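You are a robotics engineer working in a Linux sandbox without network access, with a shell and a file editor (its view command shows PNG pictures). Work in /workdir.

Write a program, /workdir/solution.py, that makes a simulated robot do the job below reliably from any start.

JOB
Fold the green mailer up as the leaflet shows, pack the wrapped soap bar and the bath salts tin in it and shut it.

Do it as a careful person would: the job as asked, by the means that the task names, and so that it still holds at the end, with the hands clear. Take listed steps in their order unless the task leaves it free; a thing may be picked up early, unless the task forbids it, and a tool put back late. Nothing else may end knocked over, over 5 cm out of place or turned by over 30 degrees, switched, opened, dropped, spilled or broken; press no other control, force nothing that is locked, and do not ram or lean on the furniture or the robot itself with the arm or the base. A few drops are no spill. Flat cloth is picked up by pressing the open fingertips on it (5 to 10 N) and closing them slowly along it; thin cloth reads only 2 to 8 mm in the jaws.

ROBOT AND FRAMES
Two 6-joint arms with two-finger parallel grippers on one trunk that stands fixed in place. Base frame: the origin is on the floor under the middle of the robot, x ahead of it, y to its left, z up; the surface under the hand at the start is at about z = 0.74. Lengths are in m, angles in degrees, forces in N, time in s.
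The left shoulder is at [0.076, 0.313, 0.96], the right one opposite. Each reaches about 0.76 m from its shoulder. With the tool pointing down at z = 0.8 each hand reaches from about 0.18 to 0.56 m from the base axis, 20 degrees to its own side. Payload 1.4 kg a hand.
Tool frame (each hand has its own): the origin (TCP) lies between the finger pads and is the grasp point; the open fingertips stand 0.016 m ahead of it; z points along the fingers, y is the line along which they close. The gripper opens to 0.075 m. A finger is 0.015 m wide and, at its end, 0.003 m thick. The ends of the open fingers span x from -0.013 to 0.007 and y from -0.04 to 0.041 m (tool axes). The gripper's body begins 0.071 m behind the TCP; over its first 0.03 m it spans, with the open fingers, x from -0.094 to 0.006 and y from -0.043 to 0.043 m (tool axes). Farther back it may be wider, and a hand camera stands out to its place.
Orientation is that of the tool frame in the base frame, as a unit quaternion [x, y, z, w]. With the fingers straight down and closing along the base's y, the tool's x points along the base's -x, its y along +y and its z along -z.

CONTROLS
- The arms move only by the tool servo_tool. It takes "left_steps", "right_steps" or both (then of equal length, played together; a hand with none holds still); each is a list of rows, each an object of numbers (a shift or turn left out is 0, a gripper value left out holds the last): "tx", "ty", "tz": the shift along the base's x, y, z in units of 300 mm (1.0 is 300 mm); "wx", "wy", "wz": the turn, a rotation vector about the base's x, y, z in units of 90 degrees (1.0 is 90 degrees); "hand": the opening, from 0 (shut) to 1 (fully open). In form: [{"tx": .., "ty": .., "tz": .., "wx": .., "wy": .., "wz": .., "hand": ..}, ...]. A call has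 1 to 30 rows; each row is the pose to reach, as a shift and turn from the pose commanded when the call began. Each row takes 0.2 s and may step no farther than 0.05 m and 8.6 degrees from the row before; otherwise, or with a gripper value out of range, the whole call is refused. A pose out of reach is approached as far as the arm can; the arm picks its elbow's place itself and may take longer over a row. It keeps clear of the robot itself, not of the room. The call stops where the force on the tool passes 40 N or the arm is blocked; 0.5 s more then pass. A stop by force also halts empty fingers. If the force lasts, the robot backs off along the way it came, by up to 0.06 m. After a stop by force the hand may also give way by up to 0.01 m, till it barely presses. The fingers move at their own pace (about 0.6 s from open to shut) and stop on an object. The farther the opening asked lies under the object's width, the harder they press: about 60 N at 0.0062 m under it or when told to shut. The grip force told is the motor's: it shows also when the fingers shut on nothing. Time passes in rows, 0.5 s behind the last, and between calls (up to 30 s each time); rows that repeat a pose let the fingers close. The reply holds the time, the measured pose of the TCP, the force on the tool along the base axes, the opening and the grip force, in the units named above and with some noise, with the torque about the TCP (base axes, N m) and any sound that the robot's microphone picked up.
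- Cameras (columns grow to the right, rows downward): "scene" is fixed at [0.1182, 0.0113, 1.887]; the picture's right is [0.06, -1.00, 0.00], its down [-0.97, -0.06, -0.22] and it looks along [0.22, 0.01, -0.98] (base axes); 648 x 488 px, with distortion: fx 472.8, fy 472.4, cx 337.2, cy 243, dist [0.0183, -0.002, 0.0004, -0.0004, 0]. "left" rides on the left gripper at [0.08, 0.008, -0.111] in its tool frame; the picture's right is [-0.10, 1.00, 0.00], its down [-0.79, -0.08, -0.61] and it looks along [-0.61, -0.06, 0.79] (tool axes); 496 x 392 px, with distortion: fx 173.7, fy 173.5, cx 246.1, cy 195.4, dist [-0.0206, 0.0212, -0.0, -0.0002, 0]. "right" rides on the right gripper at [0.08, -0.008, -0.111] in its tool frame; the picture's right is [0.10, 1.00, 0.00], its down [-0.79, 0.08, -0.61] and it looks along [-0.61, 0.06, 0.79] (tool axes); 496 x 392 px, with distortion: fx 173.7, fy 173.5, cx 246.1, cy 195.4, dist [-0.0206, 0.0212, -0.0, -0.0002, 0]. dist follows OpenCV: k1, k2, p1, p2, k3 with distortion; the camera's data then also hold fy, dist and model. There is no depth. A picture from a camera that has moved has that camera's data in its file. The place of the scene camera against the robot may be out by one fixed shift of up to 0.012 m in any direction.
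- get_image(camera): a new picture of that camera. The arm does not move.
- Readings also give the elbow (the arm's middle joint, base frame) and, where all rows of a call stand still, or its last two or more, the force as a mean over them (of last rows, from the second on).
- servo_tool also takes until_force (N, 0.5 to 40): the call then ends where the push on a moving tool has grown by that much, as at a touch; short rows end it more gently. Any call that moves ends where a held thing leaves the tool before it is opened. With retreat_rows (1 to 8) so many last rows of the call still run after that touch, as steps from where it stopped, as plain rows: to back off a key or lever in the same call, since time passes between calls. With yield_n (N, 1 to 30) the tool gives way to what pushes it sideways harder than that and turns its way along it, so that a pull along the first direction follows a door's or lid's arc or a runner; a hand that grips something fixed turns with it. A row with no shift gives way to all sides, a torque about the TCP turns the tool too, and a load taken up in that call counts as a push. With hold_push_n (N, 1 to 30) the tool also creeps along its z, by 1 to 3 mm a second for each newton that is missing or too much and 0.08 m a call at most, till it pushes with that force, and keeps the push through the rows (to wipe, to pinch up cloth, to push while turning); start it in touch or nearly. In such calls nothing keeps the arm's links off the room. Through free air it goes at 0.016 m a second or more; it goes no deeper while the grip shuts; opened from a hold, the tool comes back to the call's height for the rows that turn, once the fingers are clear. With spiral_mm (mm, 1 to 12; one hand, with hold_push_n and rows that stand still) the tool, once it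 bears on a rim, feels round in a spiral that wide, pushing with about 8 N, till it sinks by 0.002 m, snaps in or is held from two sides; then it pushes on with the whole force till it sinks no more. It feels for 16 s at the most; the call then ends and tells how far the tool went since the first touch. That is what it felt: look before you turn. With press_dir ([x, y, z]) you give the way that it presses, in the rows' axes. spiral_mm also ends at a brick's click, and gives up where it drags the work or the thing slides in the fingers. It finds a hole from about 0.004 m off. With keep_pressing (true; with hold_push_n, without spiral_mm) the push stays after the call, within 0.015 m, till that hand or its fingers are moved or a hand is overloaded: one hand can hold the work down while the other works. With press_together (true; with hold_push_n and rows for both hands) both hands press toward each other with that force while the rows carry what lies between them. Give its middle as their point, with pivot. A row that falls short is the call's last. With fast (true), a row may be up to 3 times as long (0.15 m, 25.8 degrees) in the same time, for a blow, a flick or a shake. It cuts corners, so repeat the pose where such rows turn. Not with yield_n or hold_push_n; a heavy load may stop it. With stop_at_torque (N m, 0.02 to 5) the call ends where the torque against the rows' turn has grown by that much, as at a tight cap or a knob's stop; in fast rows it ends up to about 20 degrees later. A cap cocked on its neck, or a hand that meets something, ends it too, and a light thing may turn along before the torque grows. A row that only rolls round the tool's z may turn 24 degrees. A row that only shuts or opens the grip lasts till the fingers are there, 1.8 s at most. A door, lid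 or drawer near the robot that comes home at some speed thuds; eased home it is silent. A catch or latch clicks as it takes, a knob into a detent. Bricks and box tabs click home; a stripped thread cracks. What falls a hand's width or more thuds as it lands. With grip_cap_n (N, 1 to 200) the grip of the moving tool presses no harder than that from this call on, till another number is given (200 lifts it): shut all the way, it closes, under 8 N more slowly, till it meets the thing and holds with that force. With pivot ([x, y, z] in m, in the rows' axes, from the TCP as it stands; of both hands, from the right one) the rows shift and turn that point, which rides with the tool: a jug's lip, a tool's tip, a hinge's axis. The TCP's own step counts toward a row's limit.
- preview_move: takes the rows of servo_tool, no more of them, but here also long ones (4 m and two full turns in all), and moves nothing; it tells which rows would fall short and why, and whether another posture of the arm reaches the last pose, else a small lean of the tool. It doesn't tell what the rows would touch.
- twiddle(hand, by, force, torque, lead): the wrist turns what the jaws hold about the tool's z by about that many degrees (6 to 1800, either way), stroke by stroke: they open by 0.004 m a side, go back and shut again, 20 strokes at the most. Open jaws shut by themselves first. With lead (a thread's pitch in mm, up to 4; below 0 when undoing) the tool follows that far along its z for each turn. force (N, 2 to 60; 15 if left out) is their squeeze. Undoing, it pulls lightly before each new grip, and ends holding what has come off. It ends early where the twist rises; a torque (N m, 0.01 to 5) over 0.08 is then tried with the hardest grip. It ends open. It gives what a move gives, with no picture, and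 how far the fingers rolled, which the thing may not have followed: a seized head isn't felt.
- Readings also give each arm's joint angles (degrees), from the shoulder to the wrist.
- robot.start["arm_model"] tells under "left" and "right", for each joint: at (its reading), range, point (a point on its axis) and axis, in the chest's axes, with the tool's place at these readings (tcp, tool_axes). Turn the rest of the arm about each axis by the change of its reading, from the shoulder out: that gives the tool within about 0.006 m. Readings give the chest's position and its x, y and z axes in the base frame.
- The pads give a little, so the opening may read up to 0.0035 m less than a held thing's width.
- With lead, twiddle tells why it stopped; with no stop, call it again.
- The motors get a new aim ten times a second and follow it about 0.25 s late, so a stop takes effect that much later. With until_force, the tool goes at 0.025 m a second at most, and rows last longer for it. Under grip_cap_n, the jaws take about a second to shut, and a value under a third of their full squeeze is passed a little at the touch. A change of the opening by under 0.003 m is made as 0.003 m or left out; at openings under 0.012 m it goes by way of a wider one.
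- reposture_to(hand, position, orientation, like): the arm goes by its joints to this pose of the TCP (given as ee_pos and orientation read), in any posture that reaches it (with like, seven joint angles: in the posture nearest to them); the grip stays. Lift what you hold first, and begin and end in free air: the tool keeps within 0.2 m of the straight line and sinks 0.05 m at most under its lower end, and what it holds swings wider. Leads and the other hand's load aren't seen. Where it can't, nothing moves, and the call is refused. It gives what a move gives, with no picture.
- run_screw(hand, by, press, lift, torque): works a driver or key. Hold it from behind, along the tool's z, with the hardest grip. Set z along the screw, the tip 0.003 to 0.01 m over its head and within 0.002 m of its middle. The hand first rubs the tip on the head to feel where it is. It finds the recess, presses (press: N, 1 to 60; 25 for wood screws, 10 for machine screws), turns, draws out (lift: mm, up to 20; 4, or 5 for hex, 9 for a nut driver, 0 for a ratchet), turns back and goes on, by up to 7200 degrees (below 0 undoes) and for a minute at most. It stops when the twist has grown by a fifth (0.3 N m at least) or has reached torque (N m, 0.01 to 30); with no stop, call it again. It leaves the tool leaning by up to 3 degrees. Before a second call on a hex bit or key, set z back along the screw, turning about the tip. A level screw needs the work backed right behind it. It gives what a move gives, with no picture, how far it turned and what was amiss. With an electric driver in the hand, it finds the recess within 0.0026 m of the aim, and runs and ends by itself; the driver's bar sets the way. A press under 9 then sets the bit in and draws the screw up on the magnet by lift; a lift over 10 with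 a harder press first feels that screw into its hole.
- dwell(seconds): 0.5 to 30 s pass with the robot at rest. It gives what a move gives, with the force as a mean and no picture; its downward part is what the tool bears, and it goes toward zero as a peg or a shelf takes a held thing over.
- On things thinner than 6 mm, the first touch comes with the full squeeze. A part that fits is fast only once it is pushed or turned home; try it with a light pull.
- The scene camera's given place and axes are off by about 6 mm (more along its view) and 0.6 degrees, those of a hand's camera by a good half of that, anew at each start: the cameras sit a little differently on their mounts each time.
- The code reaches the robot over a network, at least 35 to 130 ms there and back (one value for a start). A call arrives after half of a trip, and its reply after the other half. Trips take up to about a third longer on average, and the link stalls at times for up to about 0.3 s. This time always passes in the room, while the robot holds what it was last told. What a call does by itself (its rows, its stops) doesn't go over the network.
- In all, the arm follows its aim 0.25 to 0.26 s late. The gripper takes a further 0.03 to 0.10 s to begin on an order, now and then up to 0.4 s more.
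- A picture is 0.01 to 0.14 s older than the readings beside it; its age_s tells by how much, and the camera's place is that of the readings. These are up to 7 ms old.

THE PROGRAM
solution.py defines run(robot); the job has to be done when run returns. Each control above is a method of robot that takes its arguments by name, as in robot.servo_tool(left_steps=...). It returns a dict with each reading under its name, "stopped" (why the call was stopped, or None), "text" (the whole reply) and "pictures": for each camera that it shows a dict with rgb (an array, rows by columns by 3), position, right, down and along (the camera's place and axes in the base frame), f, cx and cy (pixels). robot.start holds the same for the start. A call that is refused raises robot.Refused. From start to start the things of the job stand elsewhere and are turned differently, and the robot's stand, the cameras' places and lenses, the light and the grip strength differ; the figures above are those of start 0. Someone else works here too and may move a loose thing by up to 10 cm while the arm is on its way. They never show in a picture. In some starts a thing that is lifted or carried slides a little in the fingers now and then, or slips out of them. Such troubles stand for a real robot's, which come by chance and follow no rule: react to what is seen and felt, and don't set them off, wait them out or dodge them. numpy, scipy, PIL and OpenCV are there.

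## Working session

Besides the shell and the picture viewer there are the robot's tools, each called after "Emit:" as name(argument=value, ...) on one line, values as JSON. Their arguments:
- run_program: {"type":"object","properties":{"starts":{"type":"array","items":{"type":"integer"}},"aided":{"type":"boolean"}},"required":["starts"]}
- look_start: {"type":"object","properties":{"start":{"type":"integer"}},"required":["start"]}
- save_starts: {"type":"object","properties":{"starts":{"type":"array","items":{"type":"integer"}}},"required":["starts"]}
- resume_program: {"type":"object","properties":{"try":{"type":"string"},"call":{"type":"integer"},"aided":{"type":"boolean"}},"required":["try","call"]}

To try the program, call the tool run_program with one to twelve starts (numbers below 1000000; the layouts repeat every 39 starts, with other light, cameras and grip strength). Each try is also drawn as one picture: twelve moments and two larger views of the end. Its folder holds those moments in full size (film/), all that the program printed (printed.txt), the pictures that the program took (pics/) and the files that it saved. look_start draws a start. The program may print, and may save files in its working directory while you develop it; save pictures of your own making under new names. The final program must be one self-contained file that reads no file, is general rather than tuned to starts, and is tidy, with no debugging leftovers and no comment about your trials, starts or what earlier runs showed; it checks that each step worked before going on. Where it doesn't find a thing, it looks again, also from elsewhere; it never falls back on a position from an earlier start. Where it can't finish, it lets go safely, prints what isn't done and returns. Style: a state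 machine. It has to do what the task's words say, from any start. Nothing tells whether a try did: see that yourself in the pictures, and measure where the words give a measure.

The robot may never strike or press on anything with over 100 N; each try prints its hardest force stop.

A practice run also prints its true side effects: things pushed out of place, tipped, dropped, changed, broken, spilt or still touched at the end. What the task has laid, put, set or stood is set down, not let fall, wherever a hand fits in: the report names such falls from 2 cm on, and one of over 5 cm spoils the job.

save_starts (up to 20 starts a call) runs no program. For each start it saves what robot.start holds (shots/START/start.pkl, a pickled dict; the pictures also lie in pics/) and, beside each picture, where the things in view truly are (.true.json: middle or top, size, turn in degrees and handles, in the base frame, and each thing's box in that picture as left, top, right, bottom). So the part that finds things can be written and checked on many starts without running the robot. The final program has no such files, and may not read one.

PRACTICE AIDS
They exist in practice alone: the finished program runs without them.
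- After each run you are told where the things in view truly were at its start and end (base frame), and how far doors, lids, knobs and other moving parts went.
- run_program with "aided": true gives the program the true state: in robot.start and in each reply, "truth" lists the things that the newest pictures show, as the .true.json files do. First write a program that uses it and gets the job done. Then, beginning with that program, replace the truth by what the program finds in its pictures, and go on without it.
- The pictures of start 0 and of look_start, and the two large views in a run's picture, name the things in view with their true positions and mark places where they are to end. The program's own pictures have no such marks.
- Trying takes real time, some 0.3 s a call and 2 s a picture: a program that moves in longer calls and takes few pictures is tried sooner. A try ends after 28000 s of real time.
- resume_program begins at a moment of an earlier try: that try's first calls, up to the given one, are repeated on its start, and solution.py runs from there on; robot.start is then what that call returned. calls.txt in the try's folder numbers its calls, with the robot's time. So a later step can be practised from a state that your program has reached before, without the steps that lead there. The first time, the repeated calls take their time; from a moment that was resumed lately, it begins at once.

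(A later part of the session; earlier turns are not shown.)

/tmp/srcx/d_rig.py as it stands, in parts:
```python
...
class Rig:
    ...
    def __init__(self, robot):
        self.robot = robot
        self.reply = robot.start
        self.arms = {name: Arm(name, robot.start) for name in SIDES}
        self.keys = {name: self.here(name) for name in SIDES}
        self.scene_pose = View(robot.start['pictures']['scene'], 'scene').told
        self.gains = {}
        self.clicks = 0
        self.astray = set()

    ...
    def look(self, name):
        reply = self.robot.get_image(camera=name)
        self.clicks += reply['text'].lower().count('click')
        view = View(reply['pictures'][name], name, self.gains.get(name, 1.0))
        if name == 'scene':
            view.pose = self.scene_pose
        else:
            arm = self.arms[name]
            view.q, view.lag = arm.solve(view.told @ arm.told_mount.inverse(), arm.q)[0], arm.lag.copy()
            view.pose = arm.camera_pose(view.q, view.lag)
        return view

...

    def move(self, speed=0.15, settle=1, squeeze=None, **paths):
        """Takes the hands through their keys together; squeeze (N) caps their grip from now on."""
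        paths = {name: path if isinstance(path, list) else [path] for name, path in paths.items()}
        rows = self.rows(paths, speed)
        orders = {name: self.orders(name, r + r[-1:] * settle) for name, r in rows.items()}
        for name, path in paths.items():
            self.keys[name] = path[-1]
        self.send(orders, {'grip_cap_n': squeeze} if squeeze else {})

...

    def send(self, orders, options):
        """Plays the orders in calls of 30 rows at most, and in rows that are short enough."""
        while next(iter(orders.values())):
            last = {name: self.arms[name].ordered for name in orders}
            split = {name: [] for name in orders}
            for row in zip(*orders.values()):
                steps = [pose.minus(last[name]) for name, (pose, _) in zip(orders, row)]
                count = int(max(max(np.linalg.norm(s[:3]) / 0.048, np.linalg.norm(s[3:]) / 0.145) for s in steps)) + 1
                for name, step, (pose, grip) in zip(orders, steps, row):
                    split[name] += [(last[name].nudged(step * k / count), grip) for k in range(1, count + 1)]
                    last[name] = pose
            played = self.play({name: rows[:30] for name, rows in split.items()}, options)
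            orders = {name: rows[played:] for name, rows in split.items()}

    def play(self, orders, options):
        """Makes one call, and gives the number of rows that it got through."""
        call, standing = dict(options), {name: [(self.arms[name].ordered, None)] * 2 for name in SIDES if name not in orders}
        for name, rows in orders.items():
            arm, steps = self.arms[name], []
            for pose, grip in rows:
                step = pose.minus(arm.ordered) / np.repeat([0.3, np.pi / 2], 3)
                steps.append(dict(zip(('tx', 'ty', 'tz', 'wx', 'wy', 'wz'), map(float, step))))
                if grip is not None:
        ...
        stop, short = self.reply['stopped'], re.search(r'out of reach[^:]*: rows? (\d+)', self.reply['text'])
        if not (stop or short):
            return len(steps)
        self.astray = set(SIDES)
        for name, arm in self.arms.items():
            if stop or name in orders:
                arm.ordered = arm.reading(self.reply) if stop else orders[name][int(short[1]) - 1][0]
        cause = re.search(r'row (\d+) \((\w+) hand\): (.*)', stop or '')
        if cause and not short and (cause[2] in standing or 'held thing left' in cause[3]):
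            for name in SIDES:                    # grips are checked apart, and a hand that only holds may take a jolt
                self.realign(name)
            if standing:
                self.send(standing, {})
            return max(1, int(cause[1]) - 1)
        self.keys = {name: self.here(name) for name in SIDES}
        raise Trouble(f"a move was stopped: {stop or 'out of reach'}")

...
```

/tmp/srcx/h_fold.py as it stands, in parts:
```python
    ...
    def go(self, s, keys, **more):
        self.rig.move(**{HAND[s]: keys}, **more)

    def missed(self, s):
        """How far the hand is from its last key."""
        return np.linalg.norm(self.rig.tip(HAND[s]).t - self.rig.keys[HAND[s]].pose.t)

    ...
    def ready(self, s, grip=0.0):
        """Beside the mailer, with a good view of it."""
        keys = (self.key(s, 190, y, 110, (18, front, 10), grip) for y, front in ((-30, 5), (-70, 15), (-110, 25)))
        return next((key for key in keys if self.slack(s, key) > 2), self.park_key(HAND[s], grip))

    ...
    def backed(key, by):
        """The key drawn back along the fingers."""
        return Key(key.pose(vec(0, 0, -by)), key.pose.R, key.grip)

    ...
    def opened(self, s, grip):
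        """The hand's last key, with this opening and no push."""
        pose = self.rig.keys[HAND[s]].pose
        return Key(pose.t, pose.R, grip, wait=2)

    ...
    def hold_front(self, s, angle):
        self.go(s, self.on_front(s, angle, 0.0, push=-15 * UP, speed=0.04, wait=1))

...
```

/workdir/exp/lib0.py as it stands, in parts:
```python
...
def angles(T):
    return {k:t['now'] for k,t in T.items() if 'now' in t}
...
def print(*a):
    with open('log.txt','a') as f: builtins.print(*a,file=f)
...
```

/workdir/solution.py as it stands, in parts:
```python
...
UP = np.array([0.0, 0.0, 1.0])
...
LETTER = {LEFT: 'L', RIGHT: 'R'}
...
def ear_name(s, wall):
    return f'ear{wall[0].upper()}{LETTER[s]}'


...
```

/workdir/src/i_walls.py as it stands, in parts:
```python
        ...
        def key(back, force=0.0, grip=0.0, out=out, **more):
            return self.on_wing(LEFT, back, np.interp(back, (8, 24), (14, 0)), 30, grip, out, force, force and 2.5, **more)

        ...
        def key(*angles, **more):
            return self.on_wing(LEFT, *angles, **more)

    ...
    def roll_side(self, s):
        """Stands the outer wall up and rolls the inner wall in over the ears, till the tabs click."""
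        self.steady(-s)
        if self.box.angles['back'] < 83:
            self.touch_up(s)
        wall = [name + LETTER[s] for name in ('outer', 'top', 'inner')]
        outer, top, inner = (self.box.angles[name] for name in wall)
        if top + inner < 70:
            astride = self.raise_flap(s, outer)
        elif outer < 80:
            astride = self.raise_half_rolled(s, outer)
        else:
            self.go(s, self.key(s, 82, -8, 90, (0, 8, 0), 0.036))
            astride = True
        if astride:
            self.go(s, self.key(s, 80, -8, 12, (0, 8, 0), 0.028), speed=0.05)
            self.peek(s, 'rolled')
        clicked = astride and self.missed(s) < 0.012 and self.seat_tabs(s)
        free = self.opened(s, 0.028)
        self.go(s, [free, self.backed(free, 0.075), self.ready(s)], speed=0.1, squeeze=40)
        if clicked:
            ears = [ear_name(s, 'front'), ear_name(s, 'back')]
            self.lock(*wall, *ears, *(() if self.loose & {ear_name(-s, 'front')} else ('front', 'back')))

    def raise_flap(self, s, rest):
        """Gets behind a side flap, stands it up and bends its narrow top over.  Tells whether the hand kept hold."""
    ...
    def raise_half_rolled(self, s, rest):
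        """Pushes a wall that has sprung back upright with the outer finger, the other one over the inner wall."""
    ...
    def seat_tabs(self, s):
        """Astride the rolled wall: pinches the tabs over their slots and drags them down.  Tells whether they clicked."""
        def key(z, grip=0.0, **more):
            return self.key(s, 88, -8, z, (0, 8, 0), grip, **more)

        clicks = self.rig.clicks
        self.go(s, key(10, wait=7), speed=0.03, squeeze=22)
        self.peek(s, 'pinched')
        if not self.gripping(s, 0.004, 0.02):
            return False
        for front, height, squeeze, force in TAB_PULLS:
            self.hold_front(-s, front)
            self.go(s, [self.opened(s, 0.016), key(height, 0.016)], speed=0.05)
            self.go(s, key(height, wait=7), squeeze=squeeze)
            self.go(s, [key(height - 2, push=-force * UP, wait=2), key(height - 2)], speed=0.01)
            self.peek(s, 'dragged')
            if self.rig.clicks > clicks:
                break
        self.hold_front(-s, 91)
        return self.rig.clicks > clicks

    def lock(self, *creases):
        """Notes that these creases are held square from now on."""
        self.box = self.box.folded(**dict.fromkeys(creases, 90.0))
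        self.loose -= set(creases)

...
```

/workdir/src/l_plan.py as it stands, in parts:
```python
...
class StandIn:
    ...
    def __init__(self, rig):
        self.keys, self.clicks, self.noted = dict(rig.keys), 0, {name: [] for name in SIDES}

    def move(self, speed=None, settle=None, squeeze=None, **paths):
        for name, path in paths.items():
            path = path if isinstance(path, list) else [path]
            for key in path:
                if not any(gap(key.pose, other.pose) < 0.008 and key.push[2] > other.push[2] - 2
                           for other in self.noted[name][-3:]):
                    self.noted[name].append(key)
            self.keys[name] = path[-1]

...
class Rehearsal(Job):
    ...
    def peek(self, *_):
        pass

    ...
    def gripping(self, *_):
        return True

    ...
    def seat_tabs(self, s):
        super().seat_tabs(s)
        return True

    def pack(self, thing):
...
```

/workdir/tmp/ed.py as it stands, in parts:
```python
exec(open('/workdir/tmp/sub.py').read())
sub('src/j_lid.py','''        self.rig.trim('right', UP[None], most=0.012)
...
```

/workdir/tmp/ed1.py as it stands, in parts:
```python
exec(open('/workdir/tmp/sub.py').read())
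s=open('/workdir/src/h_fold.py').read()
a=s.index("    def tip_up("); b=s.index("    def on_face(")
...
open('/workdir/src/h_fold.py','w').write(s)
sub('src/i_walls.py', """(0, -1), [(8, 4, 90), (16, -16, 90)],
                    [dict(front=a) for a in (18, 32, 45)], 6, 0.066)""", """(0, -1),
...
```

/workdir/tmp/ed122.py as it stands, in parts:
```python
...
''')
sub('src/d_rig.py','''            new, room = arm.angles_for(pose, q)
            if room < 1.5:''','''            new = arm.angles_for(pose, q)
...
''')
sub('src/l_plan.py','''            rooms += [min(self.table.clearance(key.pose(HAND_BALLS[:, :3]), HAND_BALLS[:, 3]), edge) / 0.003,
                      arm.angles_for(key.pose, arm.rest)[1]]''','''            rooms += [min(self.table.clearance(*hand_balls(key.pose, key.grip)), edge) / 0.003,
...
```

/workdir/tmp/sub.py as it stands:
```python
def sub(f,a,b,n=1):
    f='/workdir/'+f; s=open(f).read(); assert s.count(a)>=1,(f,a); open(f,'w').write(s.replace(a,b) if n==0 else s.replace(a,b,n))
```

```bash
cd /workdir; cat > tmp/e160.py <<'EOF'
exec(open('/workdir/tmp/sub.py').read())
sub('src/i_walls.py', """        wall = [name + LETTER[s] for name in ('outer', 'top', 'inner')]
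        outer, top, inner = (self.box.angles[name] for name in wall)
        if top + inner < 70:
            astride = self.raise_flap(s, outer)
        elif outer < 80:
            astride = self.raise_half_rolled(s, outer)
        else:
            self.go(s, self.key(s, 82, -8, 90, (0, 8, 0), 0.036))
            astride = True
        if astride:
            self.go(s, self.key(s, 80, -8, 12, (0, 8, 0), 0.028), speed=0.05)
            self.peek(s, 'rolled')
        clicked = astride and self.missed(s) < 0.012 and self.seat_tabs(s)
        free = self.opened(s, 0.028)
        self.go(s, [free, self.backed(free, 0.075), self.ready(s)], speed=0.1, squeeze=40)
        if clicked:
            ears = [ear_name(s, 'front'), ear_name(s, 'back')]
            self.lock(*wall, *ears, *(() if self.loose & {ear_name(-s, 'front')} else ('front', 'back')))
""", """        wall, self.rig.clicked = [name + LETTER[s] for name in ('outer', 'top', 'inner')], False
        try:
            if self.get_astride(s, *(self.box.angles[name] for name in wall)):
                self.seat_tabs(s)
            free = self.opened(s, 0.028)
            self.go(s, [free, self.backed(free, 0.075), self.ready(s)], speed=0.1, squeeze=40)
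        finally:
            if self.rig.clicked:
                ears = [ear_name(s, 'front'), ear_name(s, 'back')]
                self.lock(*wall, *ears, *(() if self.loose & {ear_name(-s, 'front')} else ('front', 'back')))

    def get_astride(self, s, outer, top, inner):
        \"\"\"Rolls a side wall on from these angles of its creases.  Tells whether the hand has come down astride it.\"\"\"
        if top + inner < 70:
            upright = self.raise_flap(s, outer)
        elif outer < 80:
            upright = self.raise_half_rolled(s, outer)
        else:
            self.go(s, self.key(s, 82, -8, 90, (0, 8, 0), 0.036))
            upright = True
        if upright:
            self.go(s, self.key(s, 80, -8, 12, (0, 8, 0), 0.028), speed=0.05)
            self.peek(s, 'rolled')
        return upright and self.missed(s) < 0.012
""")
sub('src/i_walls.py', """pinches the tabs over their slots and drags them down.  Tells whether they clicked.""", """pinches the tabs over their slots and drags them down till they click.""")
sub('src/i_walls.py', """        clicks = self.rig.clicks
        self.go(s, key(10, wait=7)""", """        self.go(s, key(10, wait=7)""")
sub('src/i_walls.py', """        if not self.gripping(s, 0.004, 0.02):
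            return False
""", """        if not self.gripping(s, 0.004, 0.02):
            return
""")
sub('src/i_walls.py', """            if self.rig.clicks > clicks:
                break
        self.hold_front(-s, 91)
        return self.rig.clicks > clicks
""", """            if self.rig.clicked:
                break
        self.hold_front(-s, 91)
""")
sub('src/l_plan.py', "self.keys, self.clicks, self.noted = dict(rig.keys), 0,", "self.keys, self.clicked, self.noted = dict(rig.keys), False,")
sub('src/l_plan.py', """        super().seat_tabs(s)
        return True
""", """        super().seat_tabs(s)
        self.rig.clicked = True
""")
sub('src/d_rig.py', "        self.clicks = 0\n", "        self.clicked = False                      # whether a click has been heard since this was last cleared\n")
s=open('src/d_rig.py').read().replace("self.clicks += reply['text'].lower().count('click')","self.clicked |= 'click' in reply['text'].lower()"); open('src/d_rig.py','w').write(s)
sub('src/d_rig.py', '''    def move(self, speed=0.15, settle=1, squeeze=None, **paths):
        """Takes the hands through their keys together; squeeze (N) caps their grip from now on."""
''', '''    def move(self, speed=0.15, settle=1, squeeze=None, holding=False, **paths):
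        """Takes the hands through their keys together; squeeze (N) caps their grip from now on.

        holding tells that they only shift a hold, which is taken up again after a jolt.
        """
''')
sub('src/d_rig.py', "self.send(orders, {'grip_cap_n': squeeze} if squeeze else {})", "self.send(orders, {'grip_cap_n': squeeze} if squeeze else {}, holding)")
sub('src/d_rig.py', "def send(self, orders, options):", "def send(self, orders, options, holding=False):")
sub('src/d_rig.py', "for name, rows in split.items()}, options)", "for name, rows in split.items()}, options, holding)")
sub('src/d_rig.py', "def play(self, orders, options):", "def play(self, orders, options, holding):")
sub('src/d_rig.py', "(cause[2] in standing or 'held thing left' in cause[3])", "(holding or cause[2] in standing or 'held thing left' in cause[3])")
sub('src/h_fold.py', "push=-15 * UP, speed=0.04, wait=1))", "push=-15 * UP, speed=0.04, wait=1), holding=True)")
sub('src/l_plan.py', "squeeze=None, **paths):", "squeeze=None, holding=None, **paths):")
EOF
python3 tmp/e160.py; grep -n "clicks\|\.play(\|\.send(\|Rig\.\(move\|play\|send\)" src/*.py exp/dev.py exp/ops.py; ./final.py; diff old/final_154.py solution.py
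```

```text
src/d_rig.py:94:        self.send(orders, {'grip_cap_n': squeeze} if squeeze else {}, holding)
src/d_rig.py:121:            played = self.play({name: rows[:30] for name, rows in split.items()}, options, holding)
src/d_rig.py:150:                self.send(standing, {})
unused global _
unused arg move speed
unused arg move settle
unused arg move squeeze
unused arg move holding
undefined set()
2254 lines; longest 135
346c346
<         self.clicks = 0
---
>         self.clicked = False                      # whether a click has been heard since this was last cleared
361c361
<         self.clicks += reply['text'].lower().count('click')
---
>         self.clicked |= 'click' in reply['text'].lower()
405,406c405,409
<     def move(self, speed=0.15, settle=1, squeeze=None, **paths):
<         """Takes the hands through their keys together; squeeze (N) caps their grip from now on."""
---
>     def move(self, speed=0.15, settle=1, squeeze=None, holding=False, **paths):
>         """Takes the hands through their keys together; squeeze (N) caps their grip from now on.
> 
>         holding tells that they only shift a hold, which is taken up again after a jolt.
>         """
412c415
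<         self.send(orders, {'grip_cap_n': squeeze} if squeeze else {})
---
>         self.send(orders, {'grip_cap_n': squeeze} if squeeze else {}, holding)
428c431
<     def send(self, orders, options):
---
>     def send(self, orders, options, holding=False):
439c442
<             played = self.play({name: rows[:30] for name, rows in split.items()}, options)
---
>             played = self.play({name: rows[:30] for name, rows in split.items()}, options, holding)
442c445
<     def play(self, orders, options):
---
>     def play(self, orders, options, holding):
464c467
<         if cause and not short and (cause[2] in standing or 'held thing left' in cause[3]):
---
>         if cause and not short and (holding or cause[2] in standing or 'held thing left' in cause[3]):
487c490
<         self.clicks += reply['text'].lower().count('click')
---
>         self.clicked |= 'click' in reply['text'].lower()
1300c1303
<         self.go(s, self.on_front(s, angle, 0.0, push=-15 * UP, speed=0.04, wait=1))
---
>         self.go(s, self.on_front(s, angle, 0.0, push=-15 * UP, speed=0.04, wait=1), holding=True)
1503,1504c1506,1518
<         wall = [name + LETTER[s] for name in ('outer', 'top', 'inner')]
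<         outer, top, inner = (self.box.angles[name] for name in wall)
---
>         wall, self.rig.clicked = [name + LETTER[s] for name in ('outer', 'top', 'inner')], False
>         try:
>             if self.get_astride(s, *(self.box.angles[name] for name in wall)):
>                 self.seat_tabs(s)
>             free = self.opened(s, 0.028)
>             self.go(s, [free, self.backed(free, 0.075), self.ready(s)], speed=0.1, squeeze=40)
>         finally:
>             if self.rig.clicked:
>                 ears = [ear_name(s, 'front'), ear_name(s, 'back')]
>                 self.lock(*wall, *ears, *(() if self.loose & {ear_name(-s, 'front')} else ('front', 'back')))
> 
>     def get_astride(self, s, outer, top, inner):
>         """Rolls a side wall on from these angles of its creases.  Tells whether the hand has come down astride it."""
1506c1520
<             astride = self.raise_flap(s, outer)
---
>             upright = self.raise_flap(s, outer)
1508c1522
<             astride = self.raise_half_rolled(s, outer)
---
>             upright = self.raise_half_rolled(s, outer)
1511,1512c1525,1526
<             astride = True
<         if astride:
---
>             upright = True
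>         if upright:
1514,1519c1528
<         clicked = astride and self.missed(s) < 0.012 and self.seat_tabs(s)
<         free = self.opened(s, 0.028)
<         self.go(s, [free, self.backed(free, 0.075), self.ready(s)], speed=0.1, squeeze=40)
<         if clicked:
<             ears = [ear_name(s, 'front'), ear_name(s, 'back')]
<             self.lock(*wall, *ears, *(() if self.loose & {ear_name(-s, 'front')} else ('front', 'back')))
---
>         return upright and self.missed(s) < 0.012
1531,1538c1540,1548
<         self.go(s, rise, speed=0.06)
<         self.rig.trim(HAND[s], UP[None], most=0.006)
<         self.check_hold(-s, held)
<         self.go(s, [self.on_flap(s, 90, top, inner, 5, side, force, 28, 0.6, wait=2)
<                     for top, inner, side, force in TOP_ARC], speed=0.04)
<         for force in (16, 19, 22):
<             if self.height(s) > 0.049:
<                 self.go(s, self.on_flap(s, 90, 90, 30, 7, 14, force, 28, 0.6, wait=2), speed=0.04)
---
>         for reach in (5, 7.5, 10):                # a finger that stays high has caught on the wall: set it farther up the flap
>             self.go(s, rise, speed=0.06)
>             self.rig.trim(HAND[s], UP[None], most=0.006)
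>             self.check_hold(-s, held)
>             if self.bend_top(s, reach):
>                 break
>             rise = self.on_flap(s, 91, 10, 26, reach + 2.5, 42, 1.5, 28, 1)
>         else:
>             return False
1541,1543d1550
<         if self.height(s) > 0.049:                # the finger rests on the wall's top: ease off and slide it inward
<             self.go(s, [self.on_flap(s, 90, 95, 5, 3, 14, 2, 28, 0.6),
<                         self.on_flap(s, 90, 95, 12, 18, 10, 2, 28, 0.6, wait=1)], speed=0.04)
1546a1554,1562
>     def bend_top(self, s, reach):
>         """Bears on the flap reach mm beyond the wall's narrow top.  Tells whether the finger has got over it and inside."""
>         self.go(s, [self.on_flap(s, 90, top, inner, reach, side, force, 28, 0.6, wait=2)
>                     for top, inner, side, force in TOP_ARC], speed=0.04)
>         for force in (16, 19):
>             if self.height(s) > 0.049:
>                 self.go(s, self.on_flap(s, 90, 90, 30, reach + 2, 14, force, 28, 0.6, wait=2), speed=0.04)
>         return self.height(s) <= 0.049
> 
1560c1576
<         """Astride the rolled wall: pinches the tabs over their slots and drags them down.  Tells whether they clicked."""
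---
>         """Astride the rolled wall: pinches the tabs over their slots and drags them down till they click."""
1564d1579
<         clicks = self.rig.clicks
1567c1582
<             return False
---
>             return
1573c1588
<             if self.rig.clicks > clicks:
---
>             if self.rig.clicked:
1576d1590
<         return self.rig.clicks > clicks
1706c1720,1723
<         self.go(RIGHT, [self.astride(lid, tuck + 15, 0.8), self.astride(min(lid, 44), 90, 1.6), self.astride(44, 114, 2.2)],
---
>         deeper = Pose(self.box.way(0, 0.006 * min(self.attempt, 3)))
>         self.go(RIGHT, [self.astride(lid, tuck + 15, 0.8), self.astride(min(lid, 44), 90, 1.6),
>                         self.astride(44, 114, 2.2).carried(deeper)], speed=0.04)
>         self.go(RIGHT, [self.astride(*row).carried(deeper) for row in ((56, 115, 2.1, 1), (64, 112, 2, 2), (70, 109, 2, 3))],
1708d1724
<         self.go(RIGHT, [self.astride(56, 115, 2.1, 1), self.astride(64, 112, 2, 2), self.astride(70, 109, 2, 3)], speed=0.04)
2018c2034
<         self.keys, self.clicks, self.noted = dict(rig.keys), 0, {name: [] for name in SIDES}
---
>         self.keys, self.clicked, self.noted = dict(rig.keys), False, {name: [] for name in SIDES}
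2020c2036
<     def move(self, speed=None, settle=None, squeeze=None, **paths):
---
>     def move(self, speed=None, settle=None, squeeze=None, holding=None, **paths):
2054a2071,2074
>     def bend_top(self, s, reach):
>         super().bend_top(s, reach)
>         return True
> 
2057c2077
<         return True
---
>         self.rig.clicked = True
```

```bash
cd /workdir; cp solution.py old/final_156.py; rm -rf old/src_156; cp -r src old/src_156; python3 -c "import solution; print('ok')"
```

```text
ok
```

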